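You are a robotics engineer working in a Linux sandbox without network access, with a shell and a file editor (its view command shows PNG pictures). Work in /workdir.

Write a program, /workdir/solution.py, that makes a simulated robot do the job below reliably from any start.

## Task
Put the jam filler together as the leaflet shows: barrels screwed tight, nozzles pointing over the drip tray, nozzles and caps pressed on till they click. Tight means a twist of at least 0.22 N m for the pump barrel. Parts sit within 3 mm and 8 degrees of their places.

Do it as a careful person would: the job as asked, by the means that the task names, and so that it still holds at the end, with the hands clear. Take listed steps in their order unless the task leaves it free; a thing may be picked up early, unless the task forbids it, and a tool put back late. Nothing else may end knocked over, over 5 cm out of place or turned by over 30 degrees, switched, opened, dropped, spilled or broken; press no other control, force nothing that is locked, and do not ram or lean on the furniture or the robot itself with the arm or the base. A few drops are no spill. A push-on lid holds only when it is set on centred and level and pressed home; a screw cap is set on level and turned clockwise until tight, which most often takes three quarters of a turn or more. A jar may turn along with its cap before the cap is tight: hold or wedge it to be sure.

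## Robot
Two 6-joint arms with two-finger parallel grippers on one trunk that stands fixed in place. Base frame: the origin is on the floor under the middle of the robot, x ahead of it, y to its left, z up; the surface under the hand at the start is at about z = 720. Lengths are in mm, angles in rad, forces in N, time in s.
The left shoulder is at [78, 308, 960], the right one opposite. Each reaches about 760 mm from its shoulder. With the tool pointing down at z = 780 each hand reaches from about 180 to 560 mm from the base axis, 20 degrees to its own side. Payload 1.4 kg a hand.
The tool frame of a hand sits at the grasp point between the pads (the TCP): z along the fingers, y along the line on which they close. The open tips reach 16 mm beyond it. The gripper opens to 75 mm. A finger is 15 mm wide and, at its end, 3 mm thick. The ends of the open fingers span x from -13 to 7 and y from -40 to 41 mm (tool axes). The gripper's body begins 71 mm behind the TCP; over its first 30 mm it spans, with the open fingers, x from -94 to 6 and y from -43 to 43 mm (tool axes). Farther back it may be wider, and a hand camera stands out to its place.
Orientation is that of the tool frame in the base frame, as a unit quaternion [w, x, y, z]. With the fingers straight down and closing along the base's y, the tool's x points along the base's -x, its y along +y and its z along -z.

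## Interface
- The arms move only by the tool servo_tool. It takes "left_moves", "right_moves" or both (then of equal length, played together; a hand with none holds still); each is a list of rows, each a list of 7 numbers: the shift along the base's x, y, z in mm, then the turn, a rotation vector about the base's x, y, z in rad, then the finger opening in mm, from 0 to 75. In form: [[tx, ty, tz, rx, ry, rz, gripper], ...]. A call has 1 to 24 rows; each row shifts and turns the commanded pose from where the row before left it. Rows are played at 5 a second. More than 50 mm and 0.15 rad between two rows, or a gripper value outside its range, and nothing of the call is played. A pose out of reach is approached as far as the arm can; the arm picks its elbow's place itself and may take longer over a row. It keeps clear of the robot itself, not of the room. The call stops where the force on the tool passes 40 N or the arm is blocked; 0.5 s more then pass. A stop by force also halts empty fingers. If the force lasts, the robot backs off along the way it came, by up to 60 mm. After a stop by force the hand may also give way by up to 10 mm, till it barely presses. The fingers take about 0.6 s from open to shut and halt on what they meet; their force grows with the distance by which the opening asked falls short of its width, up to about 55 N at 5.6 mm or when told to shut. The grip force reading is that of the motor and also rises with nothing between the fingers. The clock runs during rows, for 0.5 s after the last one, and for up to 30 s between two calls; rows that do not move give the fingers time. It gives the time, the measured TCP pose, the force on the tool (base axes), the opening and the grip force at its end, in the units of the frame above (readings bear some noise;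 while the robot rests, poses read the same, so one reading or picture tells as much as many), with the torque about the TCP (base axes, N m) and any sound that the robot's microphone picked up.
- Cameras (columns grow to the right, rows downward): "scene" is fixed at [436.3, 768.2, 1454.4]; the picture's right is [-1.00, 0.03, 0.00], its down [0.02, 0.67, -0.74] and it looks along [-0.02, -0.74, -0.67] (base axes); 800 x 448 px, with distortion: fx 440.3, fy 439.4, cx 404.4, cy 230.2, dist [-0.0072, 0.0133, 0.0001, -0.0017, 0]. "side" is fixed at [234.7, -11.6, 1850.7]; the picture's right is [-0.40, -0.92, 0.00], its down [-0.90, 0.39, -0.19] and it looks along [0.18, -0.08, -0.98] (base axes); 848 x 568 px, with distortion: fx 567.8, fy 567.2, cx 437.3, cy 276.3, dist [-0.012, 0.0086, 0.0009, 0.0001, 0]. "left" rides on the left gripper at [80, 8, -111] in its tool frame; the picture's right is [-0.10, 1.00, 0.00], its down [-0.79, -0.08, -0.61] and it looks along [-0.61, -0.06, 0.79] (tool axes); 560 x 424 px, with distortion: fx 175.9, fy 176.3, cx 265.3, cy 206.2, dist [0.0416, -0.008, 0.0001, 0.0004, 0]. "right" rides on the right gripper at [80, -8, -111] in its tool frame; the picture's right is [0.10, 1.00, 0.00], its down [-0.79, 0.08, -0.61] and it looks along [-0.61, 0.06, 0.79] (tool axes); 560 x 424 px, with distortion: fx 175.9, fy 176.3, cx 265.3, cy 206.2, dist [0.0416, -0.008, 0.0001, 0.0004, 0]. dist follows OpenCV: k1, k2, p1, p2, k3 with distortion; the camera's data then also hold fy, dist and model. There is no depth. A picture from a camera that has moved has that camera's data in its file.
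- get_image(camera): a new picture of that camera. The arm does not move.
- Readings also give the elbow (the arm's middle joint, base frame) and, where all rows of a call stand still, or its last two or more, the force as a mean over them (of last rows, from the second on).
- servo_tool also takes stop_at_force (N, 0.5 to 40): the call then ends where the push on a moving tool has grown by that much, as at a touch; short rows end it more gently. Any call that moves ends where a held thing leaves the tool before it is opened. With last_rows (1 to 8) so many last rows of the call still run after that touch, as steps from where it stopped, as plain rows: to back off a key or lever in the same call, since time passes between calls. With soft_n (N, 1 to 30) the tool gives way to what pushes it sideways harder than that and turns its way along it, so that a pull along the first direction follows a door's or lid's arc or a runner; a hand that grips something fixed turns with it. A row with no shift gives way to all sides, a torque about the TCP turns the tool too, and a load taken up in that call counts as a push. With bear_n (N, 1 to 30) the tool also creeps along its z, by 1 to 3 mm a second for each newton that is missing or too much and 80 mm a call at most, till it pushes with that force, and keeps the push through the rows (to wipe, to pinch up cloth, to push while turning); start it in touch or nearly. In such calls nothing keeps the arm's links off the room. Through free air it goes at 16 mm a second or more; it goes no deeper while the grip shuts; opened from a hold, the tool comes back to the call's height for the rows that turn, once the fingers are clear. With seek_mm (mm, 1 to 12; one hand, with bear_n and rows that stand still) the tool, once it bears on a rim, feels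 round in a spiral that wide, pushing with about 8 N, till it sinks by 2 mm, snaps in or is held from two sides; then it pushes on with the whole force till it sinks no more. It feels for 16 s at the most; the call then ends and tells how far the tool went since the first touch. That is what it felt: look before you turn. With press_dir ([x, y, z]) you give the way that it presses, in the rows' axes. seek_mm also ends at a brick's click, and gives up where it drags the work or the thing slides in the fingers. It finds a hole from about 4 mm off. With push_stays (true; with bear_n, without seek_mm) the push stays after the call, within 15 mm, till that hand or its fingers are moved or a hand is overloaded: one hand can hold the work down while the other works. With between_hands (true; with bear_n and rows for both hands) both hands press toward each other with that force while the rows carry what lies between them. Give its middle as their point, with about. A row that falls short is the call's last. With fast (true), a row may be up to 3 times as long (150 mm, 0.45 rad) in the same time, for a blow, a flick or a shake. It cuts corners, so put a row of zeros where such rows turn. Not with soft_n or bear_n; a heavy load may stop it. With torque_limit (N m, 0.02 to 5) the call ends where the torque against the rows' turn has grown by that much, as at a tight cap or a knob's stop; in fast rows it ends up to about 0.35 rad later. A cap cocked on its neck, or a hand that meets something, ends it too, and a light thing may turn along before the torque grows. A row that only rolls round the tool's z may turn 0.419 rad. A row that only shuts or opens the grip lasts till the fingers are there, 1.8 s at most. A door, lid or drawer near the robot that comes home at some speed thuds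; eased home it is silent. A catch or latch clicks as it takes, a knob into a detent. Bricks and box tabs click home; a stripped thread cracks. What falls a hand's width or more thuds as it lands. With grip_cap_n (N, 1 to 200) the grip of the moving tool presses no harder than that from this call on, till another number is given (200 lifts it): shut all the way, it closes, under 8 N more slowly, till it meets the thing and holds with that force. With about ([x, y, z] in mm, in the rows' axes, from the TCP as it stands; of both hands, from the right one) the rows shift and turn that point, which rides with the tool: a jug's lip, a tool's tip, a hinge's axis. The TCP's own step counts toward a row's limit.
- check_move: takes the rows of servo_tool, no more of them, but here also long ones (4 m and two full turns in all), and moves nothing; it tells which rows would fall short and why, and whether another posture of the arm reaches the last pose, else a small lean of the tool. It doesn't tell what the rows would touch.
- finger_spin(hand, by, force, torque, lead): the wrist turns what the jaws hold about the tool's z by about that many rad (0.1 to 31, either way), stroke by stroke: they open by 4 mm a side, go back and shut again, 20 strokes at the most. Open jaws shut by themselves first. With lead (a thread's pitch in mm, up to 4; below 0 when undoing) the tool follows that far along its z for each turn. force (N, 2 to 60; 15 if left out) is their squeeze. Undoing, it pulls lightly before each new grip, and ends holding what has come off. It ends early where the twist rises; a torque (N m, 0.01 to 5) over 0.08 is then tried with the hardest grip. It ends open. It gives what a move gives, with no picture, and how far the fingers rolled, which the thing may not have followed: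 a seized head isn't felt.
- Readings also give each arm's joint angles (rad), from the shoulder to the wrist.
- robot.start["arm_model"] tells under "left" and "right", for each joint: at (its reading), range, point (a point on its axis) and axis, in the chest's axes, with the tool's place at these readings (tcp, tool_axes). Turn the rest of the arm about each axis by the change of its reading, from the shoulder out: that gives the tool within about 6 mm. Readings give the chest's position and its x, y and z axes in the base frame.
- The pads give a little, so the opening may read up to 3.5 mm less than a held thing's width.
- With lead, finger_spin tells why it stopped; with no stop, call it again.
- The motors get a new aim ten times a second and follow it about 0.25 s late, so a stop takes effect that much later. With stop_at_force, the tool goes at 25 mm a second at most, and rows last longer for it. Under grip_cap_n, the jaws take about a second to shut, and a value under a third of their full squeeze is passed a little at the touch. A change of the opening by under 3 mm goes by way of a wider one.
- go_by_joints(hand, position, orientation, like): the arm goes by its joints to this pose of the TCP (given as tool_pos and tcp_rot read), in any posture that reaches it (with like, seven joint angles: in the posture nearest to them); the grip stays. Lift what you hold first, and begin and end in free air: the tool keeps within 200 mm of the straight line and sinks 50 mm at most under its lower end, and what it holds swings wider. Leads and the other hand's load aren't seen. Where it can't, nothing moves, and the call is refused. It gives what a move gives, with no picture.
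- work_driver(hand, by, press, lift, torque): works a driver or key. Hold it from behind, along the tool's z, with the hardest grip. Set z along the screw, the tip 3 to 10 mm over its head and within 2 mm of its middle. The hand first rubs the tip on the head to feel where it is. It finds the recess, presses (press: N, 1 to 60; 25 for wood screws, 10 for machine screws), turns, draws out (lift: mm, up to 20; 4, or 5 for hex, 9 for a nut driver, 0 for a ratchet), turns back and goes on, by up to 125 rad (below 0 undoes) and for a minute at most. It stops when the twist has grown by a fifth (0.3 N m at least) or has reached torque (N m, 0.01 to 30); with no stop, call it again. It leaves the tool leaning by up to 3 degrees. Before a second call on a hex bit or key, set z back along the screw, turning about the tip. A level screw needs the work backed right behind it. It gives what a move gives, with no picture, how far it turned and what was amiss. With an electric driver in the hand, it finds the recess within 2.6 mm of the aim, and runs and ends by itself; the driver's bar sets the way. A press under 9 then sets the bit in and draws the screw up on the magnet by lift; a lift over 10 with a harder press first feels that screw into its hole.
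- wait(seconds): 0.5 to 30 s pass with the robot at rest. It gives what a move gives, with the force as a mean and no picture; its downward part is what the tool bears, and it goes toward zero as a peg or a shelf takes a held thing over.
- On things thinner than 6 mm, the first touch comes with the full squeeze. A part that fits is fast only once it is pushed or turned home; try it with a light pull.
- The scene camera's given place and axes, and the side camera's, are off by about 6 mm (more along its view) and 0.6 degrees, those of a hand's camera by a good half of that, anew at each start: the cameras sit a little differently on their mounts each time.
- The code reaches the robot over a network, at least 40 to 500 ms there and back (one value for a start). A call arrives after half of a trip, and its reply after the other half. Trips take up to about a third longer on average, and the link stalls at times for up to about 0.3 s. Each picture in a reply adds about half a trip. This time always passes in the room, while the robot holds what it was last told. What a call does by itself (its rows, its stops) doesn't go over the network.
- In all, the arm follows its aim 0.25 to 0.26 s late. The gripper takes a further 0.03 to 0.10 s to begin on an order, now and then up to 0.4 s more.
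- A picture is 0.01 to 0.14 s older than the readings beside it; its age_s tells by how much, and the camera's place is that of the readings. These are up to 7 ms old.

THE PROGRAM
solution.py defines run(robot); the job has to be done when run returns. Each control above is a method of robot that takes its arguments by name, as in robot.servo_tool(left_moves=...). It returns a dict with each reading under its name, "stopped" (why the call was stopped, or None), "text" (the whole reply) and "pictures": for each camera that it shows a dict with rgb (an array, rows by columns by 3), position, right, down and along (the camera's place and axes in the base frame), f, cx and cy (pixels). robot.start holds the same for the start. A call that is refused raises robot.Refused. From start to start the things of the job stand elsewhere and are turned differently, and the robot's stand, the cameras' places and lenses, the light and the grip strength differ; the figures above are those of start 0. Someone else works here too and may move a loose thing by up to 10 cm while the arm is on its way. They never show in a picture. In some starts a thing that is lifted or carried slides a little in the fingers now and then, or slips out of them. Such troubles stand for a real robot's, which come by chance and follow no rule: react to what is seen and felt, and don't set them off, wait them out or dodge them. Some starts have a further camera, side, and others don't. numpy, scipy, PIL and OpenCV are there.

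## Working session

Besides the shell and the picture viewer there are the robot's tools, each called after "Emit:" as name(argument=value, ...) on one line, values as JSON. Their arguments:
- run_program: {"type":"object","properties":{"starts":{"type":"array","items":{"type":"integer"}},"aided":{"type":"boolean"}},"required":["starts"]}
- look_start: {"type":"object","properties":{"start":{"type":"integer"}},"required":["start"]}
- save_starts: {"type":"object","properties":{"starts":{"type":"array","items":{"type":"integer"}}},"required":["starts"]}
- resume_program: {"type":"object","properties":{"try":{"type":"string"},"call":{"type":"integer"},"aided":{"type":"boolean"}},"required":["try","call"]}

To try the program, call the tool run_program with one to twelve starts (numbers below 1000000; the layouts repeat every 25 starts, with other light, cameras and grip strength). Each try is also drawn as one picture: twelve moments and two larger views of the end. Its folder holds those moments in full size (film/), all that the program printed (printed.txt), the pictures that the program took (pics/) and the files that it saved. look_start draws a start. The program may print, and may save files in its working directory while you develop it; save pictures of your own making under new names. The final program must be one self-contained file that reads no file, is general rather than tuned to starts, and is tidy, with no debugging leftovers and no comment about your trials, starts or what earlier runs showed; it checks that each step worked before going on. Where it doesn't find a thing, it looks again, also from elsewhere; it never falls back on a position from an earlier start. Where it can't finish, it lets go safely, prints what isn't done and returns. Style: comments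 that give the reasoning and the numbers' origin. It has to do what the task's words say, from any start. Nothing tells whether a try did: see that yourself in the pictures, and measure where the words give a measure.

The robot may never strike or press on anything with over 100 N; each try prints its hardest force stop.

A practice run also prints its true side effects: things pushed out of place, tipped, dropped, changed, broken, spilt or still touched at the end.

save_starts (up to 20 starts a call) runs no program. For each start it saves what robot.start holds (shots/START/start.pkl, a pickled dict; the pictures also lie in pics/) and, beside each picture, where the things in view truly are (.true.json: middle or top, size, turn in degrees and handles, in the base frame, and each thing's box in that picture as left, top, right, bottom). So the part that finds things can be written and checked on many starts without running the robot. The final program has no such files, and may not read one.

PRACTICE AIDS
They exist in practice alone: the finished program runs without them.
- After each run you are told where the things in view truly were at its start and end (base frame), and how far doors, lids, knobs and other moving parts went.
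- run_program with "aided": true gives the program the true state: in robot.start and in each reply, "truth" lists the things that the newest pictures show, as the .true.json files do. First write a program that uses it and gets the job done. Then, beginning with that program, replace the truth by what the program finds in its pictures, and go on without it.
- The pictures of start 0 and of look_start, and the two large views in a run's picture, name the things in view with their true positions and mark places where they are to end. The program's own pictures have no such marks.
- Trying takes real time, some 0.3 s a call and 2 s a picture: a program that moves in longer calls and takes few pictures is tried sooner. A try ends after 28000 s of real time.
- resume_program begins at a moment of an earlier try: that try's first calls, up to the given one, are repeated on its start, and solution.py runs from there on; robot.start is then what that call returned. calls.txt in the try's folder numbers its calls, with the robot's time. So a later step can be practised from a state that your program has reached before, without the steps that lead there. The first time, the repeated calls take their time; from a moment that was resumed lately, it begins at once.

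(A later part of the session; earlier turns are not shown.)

```bash
cd /workdir; cat src/m6_arms.py src/m7_sight.py
```

```text
from m5_plan import *  #DEV
from contextlib import suppress


# --------------------------------------------------------------------------
# Driving the robot
# --------------------------------------------------------------------------

class Trouble(Exception):
    """A step didn't work out."""


TRIM = np.array([7.0] * 3 + [0.05] * 3)       # twice the most that friction keeps the tool from its command
TOUCH = 16.0                                  # N; twice the most that friction shows as a force in free air
BORNE = 6.5                                   # N; more than it shows upward
VERBOSE = True  #DEV


class Arms:
    """Moves the hands to true poses, and keeps the world model up with what the robot reads and sees."""

    def __init__(self, robot):
        self.robot, self.world = robot, World()
        self.reading, self.clicks = {}, 0
        self.note(robot.start)
        self.command = dict(self.reading)       # rows count from the commanded pose, so it is kept track of
        self.adrift = set()                     # the hands whose commanded pose is only guessed
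        self.opening = dict.fromkeys(HANDS, 75.0)
        for hand in HANDS:
            self.world.mount[hand] = inv(self.reading[hand]) @ camera_pose(robot.start["pictures"][hand])

    def note(self, reply):
        self.reply = reply
        self.clicks += "snap" in (reply.get("heard") or "")
        for hand in HANDS:
            self.reading[hand] = pose = shift(reply[hand + "_tool_pos"])
            pose[:3, :3] = Rotation.from_quat(np.roll(reply[hand + "_tcp_rot"], -1)).as_matrix()
            self.world.read(hand, pose)
            self.world.width[hand] = reply[hand + "_width"]

    def force(self, hand):
        return np.array(self.reply[hand + "_ft_force"], float)

    def load(self, hand):
        return next((t for t in self.world.things if t.holder == hand), None)

    def play(self, hand, poses, opening=None, **options):
        """Play commanded poses, one a row. Returns why that was stopped, or None."""
        self.opening[hand] = self.opening[hand] if opening is None else float(opening)
        fine = [self.command[hand]]
        for pose in poses:
            start, step = fine[-1], between(fine[-1], pose)
            count = int(max(norm(step[:3]) / 49, norm(step[3:]) / 0.149)) + 1       # the longest row allowed
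            fine += [stepped(start, step * (i + 1) / count) for i in range(count)]
        for i in range(1, len(fine), 24):
            way = np.array([self.command[hand], *fine[i:i + 24]])
            width = self.world.width[hand]
            before = self.reading[hand], self.reply["time_s"], hand in self.adrift  #DEV
            rows = [[*step, self.opening[hand]] for step in between(way[:-1], way[1:]).round(5).tolist()]
            try:
                self.note(self.robot.servo_tool(**{hand + "_moves": rows}, **options))
            except self.robot.Refused as refusal:
                raise Trouble(f"a move of the {hand} hand was refused: {refusal}") from None
            self.command[hand] = way[-1]
            self.robot.moved(hand, way, before, self.reading[hand], self.reply, options)  #DEV
            short = "out of reach" in self.reply["text"]
            if short: self.robot.log("   short", [l for l in self.reply["text"].split("\n") if "out of reach" in l][0][-110:])  #DEV
            if self.reply["stopped"] or short or "bear_n" in options:
                self.command[hand] = self.reading[hand]
                self.adrift.add(hand)
            load = self.load(hand)
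            if load and not self.opening[hand] and (
                    self.world.width[hand] < width / 2 or "left the tool" in (self.reply["stopped"] or "")):
                self.world.forget(load)
                raise Trouble(f"the {load.kind} slipped out of the fingers")
            if self.reply["stopped"]:
                return self.reply["stopped"]
            if short:
                return "out of reach" if norm((fine[-1] - self.reading[hand])[:3, 3]) > 10 else None

    def follow(self, hand, corners, pace=35.0, **options):
        """Go through joint angles by rows of pace mm at most, easing into each corner since the arm lags."""
        poses, q = [], inverse(hand, self.command[hand])[0]
        for goal in corners:
            fine = forward(hand, np.linspace(q, goal, 21))
            steps = between(fine[:-1], fine[1:])
            size = 20 * max(norm(steps[:, :3]).max() / pace, norm(steps[:, 3:]).max() / 0.13)
            if size > 0.01 or goal is corners[-1]:
                count = int(size) + 1
                shares = np.r_[np.arange(1, count), count - 0.3, count] / count
                poses += list(forward(hand, q + shares[:, None] * (goal - q)))
            q = goal
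        return self.play(hand, poses, **options)

    def aim_for(self, hand, pose):
        """The command that brings the tool to a true pose."""
        q, room = self.world.joints_for(hand, pose)
        if room < -0.12:
            raise Trouble(f"the {hand} hand can't reach there")
        return forward(hand, q)

    def line(self, hand, pose, pace=20.0, **options):
        """Go straight to a true pose. Returns why that was stopped, or None."""
        start = self.command[hand]
        step = between(start, self.aim_for(hand, pose))
        count = int(max(norm(step[:3]) / pace, norm(step[3:]) / 0.1)) + 1
        return self.play(hand, [stepped(start, step * (i + 1) / count) for i in range(count)], **options)

    def home_in(self, hand, pose, points, tolerance, trim=np.zeros(6)):
        """Bring these points of the tool to where the pose has them. Friction leaves the joints 2 to 4 mm
        short, and they jump as far when reversed, so small corrections only hunt. But the same way down
        ends within 0.5 mm of the same spot: the hand comes down anew each time, its command trimmed
        by most of the last miss. Returns the trim, which also holds for the way further down."""
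        for _ in range(6):
            way = [self.aim_for(hand, shift(0, 0, height) @ stepped(pose, trim)) for height in (12, 8, 4, 0)]
            if self.play(hand, way) or norm(self.force(hand)) > TOUCH:
                raise Trouble(f"the {hand} hand met something")
            now = self.world.tool(hand)
            miss = apply(pose, points) - apply(now, points)
            borne = self.force(hand)[2] > BORNE
            if borne:
                miss[:, 2] = 3
            spin = 0.6 * between(now, pose)[3:]
            lever = pose[:3, :3] @ np.mean(points, 0)
            trim = np.clip(trim + np.r_[0.8 * miss.mean(0) - np.cross(spin, lever), spin], -TRIM, TRIM)
            self.robot.log("     .", miss.round(1).tolist(), "borne" if borne else "") if VERBOSE else 0  #DEV
            if norm(miss[:, :2]).max() < tolerance and np.abs(miss[:, 2]).max() < 2:
                break
        self.robot.log("    home", _ + 1, miss.round(1).tolist(), trim[:3], f"q3 {self.world.joints[hand][2]:.2f}")  #DEV
        return trim

    def go(self, hand, pose, **options):
        """Go straight to a true pose, where nothing should stop the hand."""
        stopped = self.line(hand, pose, **options)
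        if stopped or norm(self.force(hand)) > TOUCH:
            raise Trouble(f"the {hand} hand met something")

    def rise(self, hand, height, **options):
        """Go straight up, and back toward the shoulder where the arm is too short for that."""
        pose = shift(0, 0, height) @ self.world.tool(hand)
        self.go(hand, self.world.pose_at(hand, within_reach(self.world, hand, pose, 0.02)), **options)
        self.anchor(hand)

    def lower(self, hand, pose, trim=np.zeros(6)):
        """Go down to a true pose, or till something bears the hand. Friction can leave it 8 mm above its command.
        The arm gives 1 mm for 1.5 N, so short ways need no guard against force."""
        for extra in (0, 3, 6, 9):
            height = self.world.tool(hand)[2, 3] - pose[2, 3]
            if height < 1.5 or extra and self.force(hand)[2] > BORNE:
                break
            guard = {"stop_at_force": 9} if height > 14 else {}
            self.line(hand, shift(0, 0, -extra) @ stepped(pose, trim), pace=5 if guard else 3, **guard)

    def rest(self, hand):
        """Stop pushing: aim at where the hand is."""
        self.play(hand, [self.reading[hand]])

    def stay(self, hand, rows=1, **options):
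        return self.play(hand, [self.command[hand]] * rows, **options)

    def anchor(self, hand):
        """Make the commanded pose known again; go_by_joints alone takes an absolute one. Free air only."""
        if hand in self.adrift:
            pose = self.command[hand]
            with suppress(self.robot.Refused):      # at the very end of its reach; the guess has to do then
                self.note(self.robot.go_by_joints(
                    hand=hand, position=pose[:3, 3].tolist(),
                    orientation=np.roll(Rotation.from_matrix(pose[:3, :3]).as_quat(), 1).tolist(),
                    like=np.insert(inverse(hand, pose)[0], 2, 0).tolist()))
                self.adrift.discard(hand)

    def travel(self, hand, pose, opening=None):
        """Go to a true pose over everything that stands about, with the other arm out of the way."""
        self.park(other_hand(hand))
        self.cross(hand, pose, opening)

    def cross(self, hand, pose, opening=None):
        load = self.load(hand)
        wide = self.world.width[hand] if load else max(self.opening[hand], opening or 0)
        corners = route(self.world, hand, pose, wide, load)
        if self.follow(hand, list(corners[1:]), opening=opening):
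            raise Trouble(f"the {hand} hand met something on its way")
        self.anchor(hand)

    def park(self, hand):
        if norm((self.world.tool(hand) - park_pose(hand))[:3, 3]) > 60:
            self.cross(hand, park_pose(hand))

    def picture(self, camera):
        return self.world.new_view(camera, self.robot.get_image(camera=camera)["pictures"][camera])
from m6_arms import *  #DEV


# --------------------------------------------------------------------------
# Keeping track of things
# --------------------------------------------------------------------------

# What the leaflet lists, with base and rack; the most telling first, since known things hide and rule out others.
COUNT = {"base": 1, "lid": 1, "follower": 1, "rack": 1, "ring": 2, "piston": 2, "valve": 2,
         "bar": 1, "tray": 1, "cap": 2, "barrel": 2, "hopper": 1, "nozzle": 2}
LANDMARKS = list(COUNT)[:7]                     # these show well enough in the scene camera alone
WORKPLACE = (380.0, 680.0, -250.0, 300.0)       # where both arms could work on the base

# Tool poses (x, y, z, heading, tilt) from which a hand's camera overlooks the near and the far part of the table.
VANTAGES = {"left": ((340, 330, 960, 0, -0.1), (440, 400, 925, 0.35, 0.15), (610, 340, 920, 0, 0.5),
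                     (590, 110, 920, -0.35, 0.55), (430, 110, 925, -0.3, 0.15)),
            "right": ((340, -280, 960, 0, -0.1), (430, -110, 935, 0.35, 0.15), (590, -120, 930, 0.3, 0.55),
                      (430, -340, 930, -0.3, 0.1))}
STANDING = np.array([1, 1, 0.3, 0.003, 0.003, 0.02])    # how well the pose of a thing on the table is known
SEATED = np.array([1, 1, 2, 0.02, 0.02, 0.03])          # and that of a part just let go in its place


class Sight:
    def __init__(self, arms):
        self.arms, self.world = arms, arms.world
        self.base = None
        self.queried = set()        # the loose things that have once been taken for moved
        self.seen = {}  #DEV

    def tell(self, part):  #DEV
        return "part %.0f/%.2f filler %.2f/%.0f L%d" % (*self.seen.get(part, (0, 0)), *agreement(self.seen, self.world.family(self.base)), self.world.level)  #DEV

    def known(self, kind):
        return [t for t in self.world.things if t.kind == kind]

    def missing(self):
        return [kind for kind in COUNT if len(self.known(kind)) < COUNT[kind]]

    def loose(self):
        return [t for t in self.world.things if t.kind in COUNT and t.kind not in FIXTURES
                and not t.fitted and t.holder not in HANDS]

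    # ---- the whole table

    def search(self, views, kinds, least, spread):
        """Look for the missing things of these kinds, and enter those that score more than least."""
        world = self.world
        for kind in kinds:
            wanted = COUNT[kind] - len(self.known(kind))
            area = WORKPLACE if kind == "base" else REACHABLE
            for score, pose in candidates(world, views, kind, area, wanted) if wanted else ():
                thing = Thing(kind, pose)
                if kind in self.missing() and not overlaps(world, thing): self.arms.robot.log(f"   find {kind} {score:.2f}", pose[:2, 3], self.arms.robot.true(kind, pose))  #DEV
                if score > least and kind in self.missing() and not overlaps(world, thing):
                    world.put(thing, None, pose, STANDING * (spread, spread, 1, 1, 1, 2))
                    if kind == "rack":
                        for name, at in [("hopper", (0, 0, 8))] + [("nozzle", (*at, 10)) for at in NOZZLE_HOLDERS]:
                            world.put(Thing(name, None), thing, shift(at), [0.7, 0.7, 0.5, 0.01, 0.01, 0.03])
                    for view in views:
                        world.fit(view, world.family(thing))

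    def trace(self, views, fixture):
        """Base and rack stand loose too. Find one anew, with all that it carries, if it isn't where it was."""
        world, family = self.world, self.world.family(fixture)
        here = edge_scores(world, views, fixture)[0]
        self.arms.robot.log(f"   trace {fixture.kind} {here:.2f}")  #DEV
        if here < 0.45:
            world.things = [t for t in world.things if t not in family]
            rough = by_edges(world, views, fixture.kind, around(fixture.pose, 120), 4,
                             yaw_of(fixture.pose) + np.radians(range(-15, 16, 3)))
            world.things += family
            old, best = fixture.pose, (here + 0.05, fixture.pose)
            for pose, _ in rough:
                fixture.pose = pose
                best = max(best, refine(world, views, fixture, 9), key=lambda b: b[0])
            fixture.pose = best[1]
            self.arms.robot.log(f"   traced {fixture.kind} {best[0]:.2f}", between(old, best[1]))  #DEV
            if fixture.pose is not old:
                world.put(fixture, None, fixture.pose, STANDING * (3, 3, 1, 1, 1, 1))
                for view in views:
                    world.fit(view, family)

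    def evidence(self, views, thing):
        """How much of a thing the views should show (in 4 px of edge), and how well they do, from 0 to 1."""
        world = self.world
        due = sum(world.edges(view, [thing]).weight.sum() for view in views)
        if thing.kind == "valve" and thing.holder is not None:
            # Down in its neck a valve shows only the top of its knob; higher up it would cover the rim.
            knob, rim = (colour_votes(world, views, GREEN, apply(world.pose(thing), circle(r, z, 12)))
                         for r, z in ((3.5, 20), (14.5, 21.5)))
            self.arms.robot.log("   valve", knob.mean().round(2), np.sort(rim)[-3:].mean().round(2))  #DEV
            return due, knob.mean() - np.sort(rim)[-3:].mean()
        return due, edge_scores(world, views, thing)[0] * (due + 6) / (due + 1e-6)

    def revise(self, views, sockets):
        """Forget what the views don't show where it was, and look for what is missing: first in the sockets
        (kind, and pose on the base) that it may have dropped into."""
        world = self.world
        for fixture in self.known("base") + self.known("rack"):
            self.trace(views, fixture)
        for thing in self.loose():
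            due, score = self.evidence(views, thing)
            if score < 0.42: self.arms.robot.log(f"   weak {thing.kind} {due:.0f}/{score:.2f}", self.arms.robot.true(thing.kind, self.world.pose(thing)))  #DEV
            if due > 8 and score < 0.33:
                world.forget(thing)
        for kind, pose in sockets:
            if kind in self.missing():
                thing = world.put(Thing(kind, None), self.base, pose, SEATED)
                for view in views:
                    world.fit(view, [thing])
                due, score = self.evidence(views, thing)
                self.arms.robot.log(f"   socket {kind} {due:.0f}/{score:.2f}", self.arms.robot.true(thing.kind, self.world.pose(thing)))  #DEV
                if due < 8 or score < 0.42:
                    world.forget(thing)
        self.search(views, COUNT, 0.4, 5)

    def vantages(self, near):
        poses = [(hand, shift(v[:3]) @ tool(*v[3:])) for hand in HANDS for v in VANTAGES[hand]]
        if near is not None:
            poses.sort(key=lambda p: norm(p[1][:2, 3] + (20, 0) - near[:2]))
            poses = sorted(poses[:3], key=lambda p: p[0]) + sorted(poses[3:], key=lambda p: p[0])
        return poses

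    def survey(self, near=None, sockets=()):
        """Look the table over, with the scene camera and then from each vantage. If the trouble was near some
        point, the three nearest come first and may do."""
        arms, world = self.arms, self.world
        for hand in HANDS:
            arms.park(hand)
        views = [arms.picture("scene")]
        try:
            if self.base:
                world.take_in(views[0])
            else:
                self.search(views, LANDMARKS, 0.3, 25)
            for i, (hand, pose) in enumerate(self.vantages(near)):
                arms.travel(hand, overhead(world, hand, pose, arms.load(hand)))
                view = arms.picture(hand)
                if world.take_in(view, anew=True) or self.base:
                    world.keep_view(view)
                    views.append(view)
                self.arms.robot.log("   vantage", hand, pose[:3, 3], world.level, views[-1] is view)  #DEV
                if near is not None and i == 2:
                    self.revise(views, sockets)
                    if not self.missing():
                        return
            self.revise(views, sockets)
        finally:
            for view in views:
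                world.drop_slot(view)
        if not self.base and self.known("base"):
            self.base = self.known("base")[0]
            world.things.append(Thing("room", self.base.pose))

    # ---- close by

    def look(self, camera):
        """Take a picture in. Returns it, and for each thing how much outline is due and the share found."""
        world, view = self.world, self.arms.picture(camera)
        held = view.hand and self.arms.load(camera)
        seen = world.take_in(view)
        if seen is None: self.arms.robot.log("   no match", camera)  #DEV
        if seen is None:
            seen = world.fit(view, [held]) if held else {}
        if held and seen[held][1] < 0.7:
            self.reseat(view, seen, held)
        if view.slot is not None:
            world.drop_slot(view)
        self.seen = seen  #DEV
        return view, seen

    def try_pose(self, view, seen, thing, pose, spread, pivot=None):
        """Try another pose in its holder for a thing, and keep it if it fits the picture clearly better."""
        world, (was_due, was_found) = self.world, seen.get(thing, (0, 0))
        before = world.snapshot()
        old = thing.pose  #DEV
        thing.pose = pose
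        world.doubt(thing, spread, pivot)
        due, found = world.fit(view, [thing])[thing]
        if found > max(0.5, was_found + 0.1) and due > 0.7 * was_due:
            self.arms.robot.log(f"   {'SLID' if pivot is not None else 'SHIFTED'} {thing.kind} {was_due:.0f}/{was_found:.2f}>{due:.0f}/{found:.2f}", between(old, thing.pose) * (1, 1, 1, 57, 57, 57), self.arms.robot.true(thing.kind, world.pose(thing)))  #DEV
            seen[thing] = due, found
        else:
            world.restore(before, view)

    def reseat(self, view, seen, part):
        """Find a held part anew if it has slid in the fingers: along the pads, or about the line they close on."""
        world, old = self.world, part.pose
        steps = np.arange(-8, 9) * 1.5
        slides = grid(steps, steps).reshape(-1, 3)[:, (0, 2, 1)]
        offsets = slides @ world.tool(part.holder)[:3, :3].T
        best = edge_scores(world, [view], part)[0] + 0.04, old
        for pitch in np.radians(range(-24, 25, 6)):
            part.pose = shift(FINGERTIPS) @ turn(1, pitch) @ shift(-FINGERTIPS) @ old
            score = edge_scores(world, [view], part, offsets) - 0.003 * norm(slides) - 0.1 * abs(pitch)
            best = max(best, (score.max(), shift(slides[score.argmax()]) @ part.pose), key=lambda b: b[0])
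        part.pose = old
        if best[1] is not old:
            self.try_pose(view, seen, part, best[1], [2, 0.4, 2, 0.01, 0.06, 0.01], FINGERTIPS)

    def touched(self, held=None):
        """After a touch the base, which stands loose, may have slid, and so may a part in the fingers."""
        self.world.doubt(self.base, [0.7, 0.7, 0, 0, 0, 0.005])
        if held:
            self.world.doubt(held, [0.7, 0.2, 0.7, 0.01, 0.03, 0.01], FINGERTIPS)

    def confirm(self, hand, part):
        """Make sure, as far as it shows, that a loose part is where the hand is about to take it."""
        world = self.world
        world.doubt(part, STANDING * (1, 1, 0, 0, 0, 0.5))
        view, seen = self.look(hand)
        score, pose = refine(world, [view], part, 24)
        if score > edge_scores(world, [view], part)[0] + 0.08:
            self.try_pose(view, seen, part, inv(world.pose(part.holder)) @ pose, STANDING * (3, 3, 1, 1, 1, 2))
        if agreement(seen, [part])[0] < 0.5: self.arms.robot.log("  LOW", part.kind, self.tell(part), f"refined {score:.2f}", between(world.pose(part), pose)[:2], self.arms.robot.true(part.kind, pose))  #DEV
        if not seen or doubtful(seen, [part], 0.42, 8):
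            if part.holder is None:
                world.forget(part)
            raise Trouble(f"the {part.kind} isn't where it was")
        return view, seen

    def check_table(self, view, seen):
        """Make sure that nothing loose in the picture has been moved, since it might now be in the way."""
        for thing in self.loose():
            if thing not in self.queried and doubtful(seen, [thing], 0.25, 10):
                score = refine(self.world, [view], thing, 9)[0]
                self.arms.robot.log("   gone?", view.hand, thing.kind, "%.0f/%.2f" % seen[thing], f"{score:.2f}", self.arms.robot.true(thing.kind, self.world.pose(thing)))  #DEV
                if score < 0.28:
                    self.queried.add(thing)
                    raise Trouble(f"the {thing.kind} isn't where it was")

    def check_hold(self, hand, part):
        """See how the part sits in the fingers. Returns what was seen."""
        self.world.doubt(part, [0.2, 0.05, 0.2, 0.002, 0.01, 0.002], FINGERTIPS)
        seen = self.look(hand)[1]
        if agreement(seen, [part])[0] < 0.5: self.arms.robot.log("  LOW held", part.kind, self.tell(part), self.arms.robot.true(part.kind, self.world.pose(part)))  #DEV
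        return seen

    def check_filler(self, seen):
        """Make sure that the filler is where it is thought to be."""
        if agreement(seen, self.world.family(self.base))[0] < 0.35:
            raise Trouble("the filler isn't where it was")
```

```bash
cd /workdir; cat src/m8_job.py
```

```text
from m7_sight import *  #DEV


# --------------------------------------------------------------------------
# The job
# --------------------------------------------------------------------------

# A step of the leaflet: the part, its place on the base, and the heights of its foot over the table
# when it sits, when it first meets what it goes into, and when it is let go.
Step = namedtuple("Step", "kind at seat entry free")
STEPS = ([Step("tray", (-89.0, 0.0), 11, 17, 12)]
         + [Step("nozzle", at, 46, 59, 46) for at in NOZZLE_SOCKETS]
         + [Step("valve", at, 44.5, 66, 57) for at in NECKS]     # lower down the fingers would wedge in the neck
         + [Step("ring", at, 44.5, 66, 46.5) for at in NECKS]
         + [Step("barrel", at, 61.5, 66, 61.5) for at in NECKS]  # so far on top of the thread
         + [Step("piston", at, 66.5, 122.5, 69) for at in NECKS]
         + [Step("bar", (0.0, 0.0), 141.3, 164.5, 142)]
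         + [Step("cap", at, 149.5, 164.5, 149.5) for at in NECKS]
         + [Step("hopper", HOPPER_SOCKET, 44.5, 64, 46), Step("follower", HOPPER_SOCKET, 90.5, 162.5, 98),
            Step("lid", HOPPER_SOCKET, 155.5, 162.5, 155.5)])
CLICKS = ("nozzle", "cap")
SCREWED_HOME, PITCH = 52.5, 3.0     # the height of a tight barrel's foot, and how far it sinks in a turn
ROD_TIP = (0.0, 0.0, 98.0)
DOWNWARD = [0, 0, -1]
FULL_GRIP = 200
ATTEMPTS = 8


class BadHold(Trouble):
    """The part should be put down and taken anew."""


class Job:
    def __init__(self, robot):
        self.arms = Arms(robot)
        self.world, self.sight = self.arms.world, Sight(self.arms)
        self.fitted = {}                # step: the part that sits there
        self.tried = {step: [] for step in STEPS}       # step: the plans made for it so far
        self.hand = self.grip = None    # the hand at work, and how it holds its part

    # ---- where things belong

    def seated(self, kind, at=None):
        return [part for step, part in self.fitted.items() if step.kind == kind and at in (None, step.at)]

    def place(self, step, height):
        """The part's pose in the base's frame with its foot at this height. Pistons and hopper have play,
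        so what goes onto them is aimed at them as they stand."""
        if step.kind in ("bar", "cap"):
            tips = [apply(p.pose, ROD_TIP) for p in self.seated("piston", step.at if step.kind == "cap" else None)]
            along = tips[0] - tips[-1]
            return shift(*np.mean(tips, 0)[:2], height) @ turn(2, np.arctan2(along[1], along[0]))
        if step.kind in ("follower", "lid"):
            hopper = self.seated("hopper")[0].pose
            return shift(*apply(hopper, (0, 0, height - hopper[2, 3]))[:2], height)
        return shift(*step.at, height) @ turn(2, np.pi / 2 if step.kind == "tray" else 0)

    def goal(self, step, height):
        return self.world.pose(self.sight.base) @ self.place(step, height)

    def on_base(self, part):
        return inv(self.world.pose(self.sight.base)) @ self.world.pose(part)

    def sits(self, step, part):
        """Whether the part is in its place: by the task's 3 mm and 8 degrees, and 1 mm for what the cameras miss."""
        pose, place = self.on_base(part), self.place(step, step.seat)
        skew = 0 if part.kind in ROUND else np.abs(wrap(yaw_of(place @ twins(part.kind)) - yaw_of(pose))).min()
        return norm((pose - place)[:3, 3]) < 4 and max(lean_of(pose), skew) < np.radians(8)

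    def report(self, tag, step, part):  #DEV
        T = self.on_base(part); d = between(self.place(step, T[2, 3]), T); r = self.arms.reply; h = part.holder  #DEV
        self.arms.robot.log(f"  {tag} t{r['time_s']:.0f} off{d[:2]} z{T[2, 3]:.1f} lean{np.degrees(T[:2, 2])}" + ("" if part.kind in ROUND else f" yaw{np.degrees(wrap(2 * d[5]) / 2):.1f}"), self.sight.tell(part), f"F{r[h + '_ft_force']} w{r[h + '_width']}" if h in HANDS else "", r.get("heard", ""), "|", self.arms.robot.true(part.kind, self.world.pose(part)))  #DEV

    # ---- taking up and putting down

    def take(self, part, plan):
        arms, world, hand, grip = self.arms, self.world, plan.hand, plan.grip

        def above(height):
            return shift(0, 0, height) @ world.pose(part) @ plan.take @ grip.pose

        self.hand, self.grip = hand, grip
        arms.travel(hand, above(50), grip.opening)
        self.sight.check_table(*self.sight.confirm(hand, part))
        self.sight.check_table(*self.sight.look("scene"))
        arms.go(hand, above(30))
        trim = arms.home_in(hand, above(16), [FINGERTIPS], 3)
        self.sight.confirm(hand, part)
        arms.home_in(hand, above(0), [FINGERTIPS], 1.6, trim)
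        arms.stay(hand, opening=0, grip_cap_n=FULL_GRIP)
        # The pads give, so the opening reads up to 3.5 mm less than the part's width.
        if not max(grip.width - 4, 0.8) < world.width[hand] < grip.width + 3:
            arms.stay(hand, opening=grip.opening)
            raise Trouble(f"the {part.kind} wasn't gripped as meant")
        # The pads have centred the part and turned it parallel to themselves; the rest of its pose is as it was.
        meant, found = inv(grip.pose), inv(world.tool(hand)) @ world.pose(part) @ plan.take
        held, stand, gripped = apply(grip.pose, FINGERTIPS), (part.holder, part.pose), world.tool(hand)
        pivot = apply(found, held) * (1, 0, 1)
        pose = turn(1, between(meant, found)[4]) @ meant
        world.put(part, hand, shift(pivot - apply(pose, held)) @ pose, np.zeros(6))
        world.doubt(part, [1, 0.4, 1, 0.02, 0.03, 0.02], pivot)
        arms.rise(hand, 45)
        seen = self.sight.check_hold(hand, part)
        rack = stand[0]
        if rack: arms.robot.log("   out of rack", arms.force(hand), "%.2f/%.0f" % agreement(seen, world.family(rack)), between(meant, part.pose) * (1, 1, 1, 57, 57, 57))  #DEV
        # The rack stands loose. If it comes along, the hand bears some 5 N more and the picture doesn't match.
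        if rack and (arms.force(hand)[2] < -4.5 and agreement(seen, world.family(rack))[0] < 0.5
                     or doubtful(seen, world.family(rack), 0.3, 30)):
            arms.lower(hand, gripped)
            if world.tool(hand)[2, 3] < gripped[2, 3] + 5:      # else the part stands on the rim, so it was out
                arms.rest(hand)
                arms.stay(hand, opening=grip.opening)
                world.put(part, *stand, SEATED)
                world.doubt(rack, STANDING * (4, 4, 0, 0, 0, 2))
                raise Trouble(f"the {part.kind} doesn't come out of the rack")
            arms.rise(hand, 45)

    def way_to_hold(self, part, pose, rise):
        """Which twin of the part in hand is best set down at this pose, as it is held; None if none can be."""
        held = Grip(inv(part.pose), *self.grip[1:])
        cost, twin = Site(self.world, self.hand, part, pose, rise, [held], slack=4).best(0, held.release)
        return twin if np.isfinite(cost) else None

    def spot_for(self, part):
        """A free spot of the table for the part in hand. If it has slid so that none will do, the plan is
        made as if it hadn't; the hand goes down only till it is borne."""
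        world = self.world
        for part.pose in part.pose, inv(self.grip.pose):
            for spot in free_places(world, self.hand, part, world.tool(self.hand)[:3, 3]):
                pose = on_table(*spot[:2], 0 if part.kind in ROUND else yaw_of(world.pose(part)))
                twin = self.way_to_hold(part, shift(0, 0, 3) @ pose, 35)
                if twin is not None:
                    return pose @ twin
        raise Trouble(f"there is no room to put the {part.kind} down")

    def put_down(self, part):
        """Stand the part in hand on the table."""
        arms, world, hand, spot = self.arms, self.world, self.hand, self.spot_for(part)

        def above(height):
            return shift(0, 0, height) @ spot @ inv(part.pose)

        arms.travel(hand, above(40))
        self.sight.check_hold(hand, part)
        arms.go(hand, above(10), pace=8)
        arms.lower(hand, above(-3))
        arms.rest(hand)
        arms.stay(hand, opening=self.grip.release)
        world.put(part, None, on_table(*world.pose(part)[:2, 3], yaw_of(world.pose(part))), STANDING * (2, 2, 1, 1, 1, 2))
        arms.rise(hand, 45)
        self.sight.confirm(hand, part)

    # ---- setting in

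    @staticmethod
    def passage(step):
        """The lowest height at which the arm has to be free with the part, and how far up from there."""
        return step.free + 2, max(step.entry + 20 - step.free, 35)

    def bring(self, step, part):
        """Carry the part over its place. Returns which of its twins is to be set in."""
        lowest, rise = self.passage(step)
        twin = self.way_to_hold(part, self.goal(step, lowest), rise)
        if twin is None:
            raise BadHold(f"the {part.kind} can't be set in as it is held")
        self.arms.travel(self.hand, self.goal(step, step.entry + 22) @ twin @ inv(part.pose))
        self.sight.check_filler(self.sight.check_hold(self.hand, part))
        self.report("brought", step, part)  #DEV
        return twin

    def line_up(self, step, part, aim):
        """Bring the part just over the rim. All fits have about a millimetre of play, so the aim has to be
        better than that. Returns the command's trim."""
        arms, hand = self.arms, self.hand
        ends = [(-60.0, 0, 0), (60.0, 0, 0)] if step.kind == "bar" else [(0.0, 0, 0)]
        arms.line(hand, aim(step.entry + 16), pace=8)
        arms.anchor(hand)
        trim = arms.home_in(hand, aim(step.entry + 8), apply(part.pose, ends), 4)
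        self.sight.check_filler(self.sight.check_hold(hand, part))
        trim = arms.home_in(hand, aim(step.entry + 4), apply(part.pose, ends), 1.5, trim)
        self.sight.check_hold(hand, part)
        self.report("by hand", step, part)  #DEV
        return arms.home_in(hand, aim(step.entry + 4), apply(part.pose, ends), 0.7, trim)

    def insert(self, step, part, twin):
        """Get the part past the rim and down. If it catches, feel round for the hole; failing that,
        back off and aim anew."""
        arms, world, hand, clicks = self.arms, self.world, self.hand, self.arms.clicks

        def aim(height):
            return self.goal(step, height) @ twin @ inv(part.pose)

        def foot():
            return self.on_base(part)[2, 3]

        past_rim = step.entry - 3.5     # a rim that holds the part up bends the arm, which reads as 2 mm of way
        for attempt in range(4):
            trim = self.line_up(step, part, aim)
            self.report("aimed", step, part)  #DEV
            arms.lower(hand, aim(max(step.entry - 7, step.free - 2)), trim)
            self.report("pushed", step, part)  #DEV
            # Feeling round ends with the part right down, which for a valve drives the fingers into the neck.
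            if foot() > past_rim and step.kind != "valve":
                arms.stay(hand, 3, bear_n=4, seek_mm=4, press_dir=DOWNWARD)
                trim = np.zeros(6)
                self.report("sought", step, part)  #DEV
            if foot() < past_rim and step.kind in CLICKS:
                for force in (14, 20, 28):
                    if arms.clicks == clicks:
                        arms.stay(hand, 8, bear_n=force, press_dir=DOWNWARD)
                        self.report(f"pressed {force}", step, part)  #DEV
            elif foot() < step.free - 4:
                arms.line(hand, shift(0, 0, step.free - foot()) @ world.tool(hand))
            elif foot() < past_rim:
                arms.lower(hand, aim(step.free), trim)
                self.report("lowered", step, part)  #DEV
            # The hand is to rest where it is, or it would spring aside as it opens.
            arms.rest(hand)
            self.sight.touched(part)
            if step.kind in CLICKS and arms.clicks > clicks:
                return
            self.sight.check_hold(hand, part)
            self.report("rested", step, part)  #DEV
            # What needs no click drops the last of the way by itself, so less will do after a failure.
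            allowed = min(3 * (1 if step.kind in CLICKS else attempt + 1), (step.entry - step.free) / 2)
            if foot() < step.free + allowed and norm((self.on_base(part) - self.place(step, 0))[:2, 3]) < 4:
                return
            for piston in self.seated("piston") if step.kind in ("bar", "cap") else ():
                world.doubt(piston, [0.5, 0.5, 0, 0.01, 0.01, 0])
        raise BadHold(f"the {part.kind} doesn't go in")

    def leave(self, step, part, twin):
        """Let the part go, and see that it sits."""
        arms, world, hand = self.arms, self.world, self.hand
        arms.stay(hand, opening=self.grip.release)
        world.put(part, self.sight.base, self.place(step, step.seat) @ twin, SEATED)
        part.fitted = True
        self.sight.touched()
        try:
            for _ in range(2):
                arms.rise(hand, 40)
                due, score = self.sight.evidence([self.sight.look(hand)[0]], part)
                self.report(f"left {due:.0f}/{score:.2f}", step, part)  #DEV
                if due > 8 and score > 0.33 and self.sits(step, part):
                    self.fitted[step] = part
                    return
            raise Trouble(f"the {part.kind} doesn't sit in its place")
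        except Trouble:
            world.forget(part)
            raise

    def fit_part(self, step):
        world = self.world
        if not self.held():
            loose = [t for t in self.sight.loose() if t.kind == step.kind]
            if not loose:
                raise Trouble(f"the {step.kind} isn't to be seen")
            lowest, rise = self.passage(step)
            plans = [(best_plan(world, t, self.goal(step, lowest), rise, self.tried[step]), t) for t in loose]
            plan, part = min(plans, key=lambda p: p[0].cost)
            if not plan.hand:
                raise Trouble(f"there is no way to get the {step.kind} to its place")
            self.arms.robot.log(f"### {STEPS.index(step)} {step.kind} {plan.hand} tilt {np.degrees(plan.grip.tilt):.0f} cost {plan.cost:.1f} at", world.pose(part)[:3, 3])  #DEV
            self.tried[step].append(plan)
            self.take(part, plan)
        part = self.held()
        twin = self.bring(step, part)
        self.insert(step, part, twin)
        self.leave(step, part, twin)

    def held(self):
        return self.hand and self.arms.load(self.hand)

    # ---- screwing

    def tighten(self, step):
        """Turn the barrel down, stroke by stroke. The arms reach it only leaning, so the whole hand swings
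        round its axis. It is tight when it is down and the twist stops two strokes running."""
        arms, world, part = self.arms, self.world, self.fitted[step]
        plans = [(stroke_plan(world, hand, part, self.goal(step, SCREWED_HOME)), hand) for hand in HANDS]
        (_, grip, first, last), hand = max(plans, key=lambda p: p[0][0] + 0.3 * (p[1] == self.hand))
        if grip is None:
            raise Trouble("there is no room to turn the barrel")
        self.arms.robot.log(f"### screw {hand} tilt {np.degrees(grip.tilt):.0f} from {np.degrees(first):.0f} to {np.degrees(last):.0f}")  #DEV

        def at(heading):
            # 2 mm deeper in the pads than for carrying, lest its corners wedge it out at their edge
            return self.goal(step, part.pose[2, 3]) @ turn(2, heading) @ shift(2, 0, 0) @ grip.pose

        def heading():
            return yaw_of(inv(self.goal(step, 0)) @ world.tool(hand) @ inv(grip.pose))

        def swing(to, **options):
            angles = np.linspace(heading(), to, int(abs(to - heading()) / 0.12) + 2)[1:]
            return arms.play(hand, [forward(hand, world.joints_for(hand, at(a))[0]) for a in angles], **options)

        def stroke(start, end):
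            arms.line(hand, at(heading()))
            if swing(start):
                raise Trouble("the hand met something beside the barrel")
            arms.anchor(hand)
            self.sight.touched()
            self.sight.check_filler(self.sight.look(hand)[1])
            arms.go(hand, at(start))
            # The pads slip at about 0.4 N m under 22 N, which spares the thread and doesn't turn the base along.
            arms.stay(hand, 3, opening=0, grip_cap_n=22)
            if not grip.width - 4 < world.width[hand] < grip.width + 3:
                raise Trouble("the barrel wasn't gripped as meant")
            stopped = swing(end, torque_limit=0.26)
            self.report(f"stroke {np.degrees(start - heading()):.0f} M{arms.reply[hand + '_torque'][2]} {(stopped or '')[30:70]}", step, part)  #DEV
            sunk = min(PITCH * (start - heading()) / (2 * np.pi), max(part.pose[2, 3] - SCREWED_HOME, 0))
            part.pose = shift(0, 0, -sunk) @ part.pose
            world.doubt(part, [0, 0, 0.6, 0, 0, 0])
            arms.stay(hand, opening=grip.opening)
            return "torque" in (stopped or "")

        self.hand, self.grip = hand, grip
        arms.travel(hand, shift(0, 0, 45) @ at((first + last) / 2), grip.opening)
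        self.sight.check_filler(self.sight.look(hand)[1])
        arms.go(hand, at((first + last) / 2), pace=10)
        stops = 0
        for _ in range(int(30 / (first - last)) + 4):       # the thread has three turns; allow for half as much again
            stops = stops + 1 if stroke(first, last) else 0
            if stops >= 2 and part.pose[2, 3] < SCREWED_HOME + 4:
                arms.rise(hand, 45)
                self.sight.look(hand)
                self.report("tight", step, part)  #DEV
                return
            if stops == 2:      # it binds too early, so it has caught askew: turn it back
                stroke(last, first)
                stops = 0
        raise Trouble("the barrel doesn't get tight")

    # ---- the whole

    def get_clear(self):
        """Take the hand up from whatever it was doing. A part that doesn't come along is let go."""
        arms, world, hand, part = self.arms, self.world, self.hand, self.held()
        arms.rest(hand)
        if part:
            goal = world.pose_at(hand, within_reach(world, hand, shift(0, 0, 60) @ world.tool(hand), 0.02))
            if not arms.line(hand, goal, stop_at_force=TOUCH):
                return
            world.forget(part)
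        if not arms.opening[hand]:
            arms.stay(hand, opening=min(world.width[hand] + 9, 75))
        arms.rise(hand, 45)

    def recover(self, step, trouble):
        """Get the hand clear, and see how things stand now. A part that has slipped may have dropped home."""
        near = self.world.tool(self.hand)[:3, 3] if self.hand else None
        if self.hand:
            self.get_clear()
        vacant = [s for s in STEPS if s.kind == step.kind and s not in self.fitted and self.sight.base]
        self.sight.survey(near, [(s.kind, self.place(s, s.seat)) for s in vacant])
        for other in vacant:
            for part in self.sight.loose():
                if part.kind == other.kind and self.sits(other, part):
                    self.world.hand_over(part, self.sight.base)
                    self.fitted[other], part.fitted = part, True
        if isinstance(trouble, BadHold) and self.held() and step.kind != "nozzle":      # a nozzle can't stand
            self.put_down(self.held())

    def carry_out(self, step):
        """Do a step, with a new look round after each failure. Returns whether it is done."""
        trouble = None
        for _ in range(ATTEMPTS):
            try:
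                if trouble or not self.sight.base:
                    self.recover(step, trouble)
                if not self.sight.base:
                    raise Trouble("the filler's base isn't to be seen")
                if step not in self.fitted:
                    self.fit_part(step)
                if step.kind == "barrel":
                    self.tighten(step)
                return True
            except Trouble as error:
                self.arms.robot.trouble(error, step.kind)  #DEV
                print(f"{step.kind}: {error}")
                trouble = error
        return False

    def withdraw(self):
        """Put down what is still held, and take both hands clear."""
        if self.hand:
            with suppress(Trouble):
                self.get_clear()
            with suppress(Trouble):
                if self.held():
                    self.put_down(self.held())
        for hand in HANDS:
            with suppress(Trouble):
                self.arms.park(hand)

    def run(self):
        for i, step in enumerate(STEPS):
            self.arms.robot.checkpoint(self, f"{i}")  #DEV
            if not self.carry_out(step):
                print("Not done:", ", ".join(s.kind for s in STEPS[i:]))
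                break
        self.withdraw()
```

```bash
cd /workdir; cat solution.py; cat dev/rig.py; cat dev/t23.py; cat dev/replay.py; cat dev/ed.py; cat dev/build.py
```

```text
import sys; sys.path[:0]=['/workdir/src','/workdir/dev']
from rig import *
cv2.setNumThreads(1)
def run(robot):
    job=Job(Tap(robot)); job.run(); job.arms.robot.log('END',len(job.fitted),'cpu',time.process_time())
"""dev helpers for running on the robot: call log, checkpoints, truth"""
from util import *
from m8_job import *
import os,json
class Tap:
    def __init__(s,robot,n0=0):
        s.r=robot; s.start=robot.start; s.Refused=robot.Refused; s.n=n0; s.f=open('calls.pkl','wb'); s.truth=robot.start.get('truth'); s.t=open('log.txt','w',buffering=1)
        pickle.dump(('start',{},s.slim(robot.start)),s.f)
    def slim(s,r):
        r=dict(r); r['pictures']={c:{k:v for k,v in p.items() if k!='rgb'} for c,p in r.get('pictures',{}).items()}; return r
    def __getattr__(s,name):
        def call(**k):
            r=getattr(s.r,name)(**k); s.n+=1; pickle.dump((name,k,s.slim(r)),s.f); s.f.flush()
            if r.get('truth'):
                s.truth=r['truth']
            if r.get('stopped') and 'torque grew' not in r['stopped']: s.log('   stop',r['stopped'][:90])
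            if r.get('heard','snap')!='snap': s.log('   heard',r['heard'])
            return r
        return call
    def moved(s,h,way,before,read,r,opt):
        with open('moves.pkl','ab') as f: pickle.dump((s.n,h,way,before,read,r['time_s'],r[h+'_ft_force'],r['stopped'],opt,r[h+'_width']),f)
    def checkpoint(s,job,name,**extra):
        A=job.arms; A.robot=None; A.__dict__.pop('view',None); rp=A.reply; A.reply=s.slim(rp); A.world.__dict__.pop('last',None)
        pickle.dump((job,s.n,extra),open(f'cp_{name}.pkl','wb')); A.robot=s; A.reply=rp; s.log('== cp',name)
    def true(s,kind,T):
        mid=apply(T,SHAPES[kind].ball[0]); C=[t for t in s.truth or [] if NAME[t['name']]==kind and norm(np.array(t['centre'])-mid)<30]
        if not C: return ''
        t=min(C,key=lambda t:norm(np.array(t['centre'])-mid)); return f"d{(np.array(t['centre'])-mid)[:2]} z{t['foot_top_z'][0]-720:.0f} tilt{t['tilt']}"
    def trouble(s,t,kind):
        s.log('TROUBLE',t,[(x['centre'],x['foot_top_z'],x['tilt']) for x in s.truth or [] if NAME[x['name']]==kind])
    def log(s,*a): print(s.n,*a,file=s.t)
def sounds(r):
    import re
    return [l[:110].replace('the commanded pose is now the measured one','').replace('tool went since the first touch','went') for l in r['text'].split('\n') if not re.match(r'(time_s|left|right|chest|truth|stopped)',l) and l.strip()]
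def restore(robot,path):
    job,n,extra=pickle.load(open(path,'rb')); job.arms.robot=Tap(robot,n)
    for t in job.world.things: t.shape=SHAPES[t.kind]
    return job,extra
LOOSE=[8,8,.3,.003,.003,.08]
def truth_init(A):
    w=A.world; R=A.robot
    for h in HANDS: A.follow(h,[inverse(h,shift(0,0,0)@park_pose(h))[0]])
    V=[]; tr={}
    for t in R.start['truth']: tr[t['name'],tuple(t['centre'])]=t
    for c in ('scene','side'):
        if c in R.start['pictures']:
            V.append(A.picture(c))
            for t in R.truth: tr[t['name'],tuple(t['centre'])]=t
    T=candidates(w,V,'base',(400,650,-200,250),1)[0][1]; b=np.round((T[:2,3]-(15,0))/50)*50+(15,0)
    base=w.put(Thing('base',None),None,on_table(*b),[4,4,.3,.002,.002,.02]); w.things.append(Thing('room',np.eye(4),base))
    tp=true_poses(tr.values()); noz=[T for k,T in tp if k=='nozzle']; hop=[T for k,T in tp if k=='hopper']
    Rk=on_table(*hop[0][:2,3],yaw_of(noz[0])); w.put(Thing('rack',None),None,Rk,[2,2,.3,.002,.002,.02])
    tp=[x for x in tp if x[0]!='nozzle']+[('nozzle',Rk@shift(*a,10)) for a in NOZZLE_HOLDERS]
    for k,T in tp: w.put(Thing(k,None),None,T,[1,1,.3,.003,.003,.02])
    for v in V:
        w.fit(v,spreads=(8,5,3,2,1.3,.9)); w.drop_slot(v)
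    for h,p,hd,tl in (('left',(340,330,960),0,-.1),('left',(440,400,925),.35,.15),('left',(450,130,920),-.3,.2),('left',None,0,0),('right',(340,-280,960),0,-.1),('right',(430,-110,935),.35,.15),('right',(420,-340,930),-.3,.1)):
        if p is None: A.park(h); continue
        A.follow(h,[inverse(h,shift(p)@tool(hd,tl))[0]]); s=A.look(h); R.log('survey',h,bool(s))
    return base
def rel_truth(A,kind,near):
    """true pose of the thing of this kind nearest to a point"""
    C=[t for t in A.robot.truth if NAME[t['name']]==kind]
    if not C: return 'not in view'
    t=min(C,key=lambda t:norm(np.array(t['centre'])-near)); return f"c{t['centre']} z{t['foot_top_z']} yaw{t['yaw']} tilt{t['tilt']}"
from replay import *
steps=np.arange(-12,12.1,1.0); shifts=np.stack(np.meshgrid(steps,steps,steps),-1).reshape(-1,3)
for d in sorted(glob.glob(f'/workdir/runs/{sys.argv[1]}*')):
    run=d.split('/')[-1]; R=Replay(run,0); st=dict(R.start); st['pictures']={c:dict(p,rgb=cv2.imread(f'{d}/pics/000_{c}.png')[:,:,::-1]) for c,p in st['pictures'].items()}
    R.start=st; A=Arms(R); w=A.world
    cps=sorted(glob.glob(d+'/cp_*.pkl'),key=os.path.getmtime); job=pickle.load(open(cps[-1],'rb'))[0]
    for h in HANDS:
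        P=[(st,st['pictures'][h])]+[(R.L[i-1][2] if R.L[i-1][0]!='get_image' else R.L[i-2][2],dict(R.L[i][2]['pictures'][h],rgb=cv2.imread(p)[:,:,::-1])) for i,p in R.pic.items() if R.L[i][1]['camera']==h][:3]
        o=''; t0=time.time()
        for r,p in P:
            A.note(r); v=w.new_view(h,p); parts=[x for x in v.robot if x.holder==h]
            sc=sum(edge_scores(w,[v],x,-shifts@w.tool(h)[:3,:3].T) for x in parts)/3
            o+=f' {shifts[sc.argmax()].astype(int).tolist()}{sc.max():.2f}'
        print(run[-3:],h[0],job.world.errors[h][MOUNT][:3],o,f'{time.time()-t0:.1f}s')
"""replay a recorded run through the current code, leniently"""
from rig import *
import glob,calls
class End(Exception): pass
def sig(n,k):
    if n!='servo_tool': return n,k.get('camera')
    h='left' if 'left_moves' in k else 'right'
    return n,h,round(k[h+'_moves'][-1][6])==0,tuple(sorted(a for a in k if a in('bear_n','seek_mm','torque_limit','grip_cap_n')))
class Replay:
    Refused=End
    def __init__(s,run,n):
        s.dir=glob.glob(f'/workdir/runs/{run}*')[0]; s.L=calls.load(run); s.i=n
        pics=sorted((p for p in glob.glob(s.dir+'/pics/*.png') if not p.split('/')[-1].startswith('000')),key=lambda p:int(p.split('/')[-1].split('_')[0]))
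        s.pic=dict(zip([i for i,l in enumerate(s.L) if l[0]=='get_image'],pics)); s.start=s.L[0][2]; s.last=s.L[n][2]; s.tap=None
    def __getattr__(s,name):
        def call(**k):
            want=sig(name,k); plain=lambda g:g[0]=='go_by_joints' or g[0]=='servo_tool' and not g[3]
            j=s.i+1
            while j<len(s.L) and sig(*s.L[j][:2])!=want and (plain(sig(*s.L[j][:2])) or s.L[j][1].get('camera')=='scene') and not plain(want): j+=1
            if j>=len(s.L): raise End('end')
            if sig(*s.L[j][:2])!=want:
                if plain(want): s.tap.n=s.i-1; return dict(s.last,stopped=None)
                raise End(f'diverged at {s.i}: {want}')
            if name=='get_image' and j>s.i+1: s.job.arms.note(next(s.L[m][2] for m in range(j-1,0,-1) if s.L[m][0]!='get_image'))
            s.i=j; s.tap.n=j-1; r=s.L[j][2]
            if name=='get_image':
                c=k['camera']; return dict(r,pictures={c:dict(r['pictures'][c],rgb=cv2.imread(s.pic[j])[:,:,::-1])})
            s.last=r; return r
        return call
def setup(run,step,out='/tmp/rp'):
    d=glob.glob(f'/workdir/runs/{run}*')[0]; os.makedirs(out,exist_ok=True); os.chdir(out)
    job,n,_=pickle.load(open(f'{d}/cp_{step}.pkl','rb')); R=Replay(run,n); R.job=job; job.arms.robot=R.tap=Tap(R,n); R.tap.truth=R.last.get('truth')
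    for t in job.world.things: t.shape=SHAPES[t.kind]
    job.fitted={STEPS[i]:p for i,p in enumerate(job.fitted.values())}
    return job,R
def sub(path,old,new):
    path=path if path.startswith('/') else '/workdir/src/'+path
    s=open(path).read(); assert s.count(old)==1,(path,old,s.count(old))
    open(path,'w').write(s.replace(old,new))
def span(path,a,b,new):
    """replace from the start of a up to (not including) b"""
    path=path if path.startswith('/') else '/workdir/src/'+path
    s=open(path).read(); assert s.count(a)==1,(path,a,s.count(a)); i=s.index(a); j=len(s) if b is None else s.index(b,i+1)
    open(path,'w').write(s[:i]+new+s[j:])
"""join the modules into one file: python build.py OUT"""
import glob,re,sys
HEAD='''"""Puts the jam filler together.

The leaflet's order is: drip tray, nozzles, valves, sealing rings, barrels, pistons, cross bar, caps,
hopper, follower, lid. Every fit has about a millimetre of play, while the arms' readings are off by
several millimetres and degrees. So one Kalman filter holds the arms' errors, the cameras' places and the
pose of every thing, and each picture updates it by matching the outlines of simple models of the parts.
Lengths are in mm, angles in rad, forces in N; poses are 4 x 4 matrices in the robot's base frame.
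"""
from collections import namedtuple
from contextlib import suppress
from functools import cached_property, lru_cache

import cv2
import numpy as np
from scipy.spatial import ConvexHull
from scipy.spatial.transform import Rotation
'''
parts=[]
for f in sorted(glob.glob('/workdir/src/m?_*.py')):
    L=[l for l in open(f).read().split('\n') if '#DEV' not in l and not re.match(r'(import|from) ',l)]
    parts.append('\n'.join(L).strip('\n'))
s=HEAD+'\n'+'\n\n\n'.join(parts)+'\n\n\ndef run(robot):\n    Job(robot).run()\n'
s=re.sub(r',\n\s+\)\)\n','))\n',s)
s=re.sub(r'\n\n\n+(    )',r'\n\n\1',s); s=re.sub(r'\n{4,}','\n\n\n',s)
compile(s,'solution.py','exec'); open(sys.argv[1],'w').write(s); print(len(s.split('\n')),'lines; longest',max(map(len,s.split('\n'))))
```

```bash
cd /workdir/runs; grep -H "TROUBLE.*slipped" 01[5-9]*/log.txt 02*/log.txt | cut -c1-230; echo; grep -H "SLID" 023*/log.txt | cut -c1-150; ls -d 0[12]* | wc -l
```

```text
018_start101/log.txt:178 TROUBLE the ring slipped out of the fingers [([604.0, 289.0, 724.0], [720.0, 728.0], 0), ([463.0, 145.0, 724.0], [720.0, 728.0], 0)]
018_start101/log.txt:257 TROUBLE the ring slipped out of the fingers [([515.0, 11.0, 769.0], [765.0, 773.0], 0), ([410.0, -148.0, 735.0], [731.0, 739.0], 0)]
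018_start111/log.txt:156 TROUBLE the valve slipped out of the fingers [([260.0, 28.0, 730.0], [720.0, 740.0], 0), ([464.0, 61.0, 775.0], [765.0, 785.0], 0)]
020_start121/log.txt:270 TROUBLE the barrel slipped out of the fingers [([577.0, 264.0, 755.0], [720.0, 790.0], 0), ([548.0, 537.0, 755.0], [720.0, 790.0], 0)]
020_start121/log.txt:579 TROUBLE the bar slipped out of the fingers [([348.0, 95.0, 732.0], [720.0, 744.0], 0)]
023_start125/log.txt:608 TROUBLE the cap slipped out of the fingers [([530.0, 66.0, 731.0], [720.0, 742.0], 0), ([340.0, -274.0, 731.0], [720.0, 742.0], 0)]
023_start129/log.txt:33 TROUBLE the tray slipped out of the fingers [([343.0, -176.0, 729.0], [720.0, 738.0], 0)]
023_start133/log.txt:692 TROUBLE the follower slipped out of the fingers [([415.0, -315.0, 752.0], [720.0, 784.0], 3)]
023_start135/log.txt:214 TROUBLE the ring slipped out of the fingers [([514.0, -57.0, 784.0], [767.0, 800.0], 31), ([514.0, 60.0, 769.0], [765.0, 773.0], 0)]
023_start147/log.txt:261 TROUBLE the barrel slipped out of the fingers [([656.0, 263.0, 755.0], [720.0, 790.0], 0), ([745.0, 378.0, 755.0], [720.0, 790.0], 0)]

023_start127/log.txt:32    SLID tray 27/0.59>27/0.78 [ 0.   0.2  0.7 -0.6  0.3  0.4] d[1.8 4.7] z41 tilt0
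023_start128/log.txt:39    SLID tray 27/0.59>29/0.79 [ 2.2  0.4  0.7 -0.4  0.9  0. ] d[-0.7 -7.7] z21 tilt1
023_start128/log.txt:464    SLID piston 22/0.68>16/0.88 [-2.6  0.1  3.8 -0.  -4.1  0. ] d[-4.1 -7.3] z68 tilt1
023_start130/log.txt:751    SLID hopper 79/0.44>80/0.63 [-0.5 -0.1  3.   0.1  0.4 -0.1] d[8.  0.1] z80 tilt1
023_start130/log.txt:775    SLID hopper 83/0.31>84/0.50 [ 8.3 -2.6 -0.8  1.1  5.9  0.1] d[ 9.6 -0.2] z69 tilt2
023_start130/log.txt:793    SLID hopper 78/0.34>76/0.57 [ 0.3 -3.6  2.3  1.4 -1.6 -0.9] d[ 9.4 -0.2] z64 tilt5
023_start131/log.txt:589    SLID hopper 64/0.36>61/0.56 [-2.3  0.7  4.4 -0.1 -0.   0.1] d[-4.3  4. ] z73 tilt0
023_start133/log.txt:852    SLID lid 56/0.21>59/0.78 [ 3.6 -0.2  3.9  0.   1.5 -0. ] d[-5.8 -0.3] z179 tilt1
023_start133/log.txt:1550    SLID lid 60/0.65>62/0.82 [-1.6 -0.1  1.1 -0.   1.5  0.1] d[-7.7 -1.5] z159 tilt2
023_start135/log.txt:38    SLID tray 26/0.54>24/0.88 [-5.1 -0.  -0.1  0.1 -0.   0.2] d[-1.1 -0.1] z25 tilt0
023_start135/log.txt:40    SLID tray 24/0.46>26/0.88 [ 5.7  0.  -0.2  0.2  0.3 -0.2] d[ 3.7 -0.4] z21 tilt1
023_start147/log.txt:635    SLID cap 17/0.67>16/0.81 [ 0.8  0.2  5.6 -0.1 19.4 -0. ] d[-0.4 -4.2] z43 tilt0
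023_start147/log.txt:656    SLID cap 5/0.00>16/0.59 [-9.5  0.2 -2.  -0.1 11.4  0.1] d[-11.8  -8.1] z147 tilt13
023_start147/log.txt:660    SLID cap 13/0.02>12/0.97 [ 7.5  0.  -5.8 -0.   2.8 -0.1] d[-3.  -2.5] z161 tilt5
50
```

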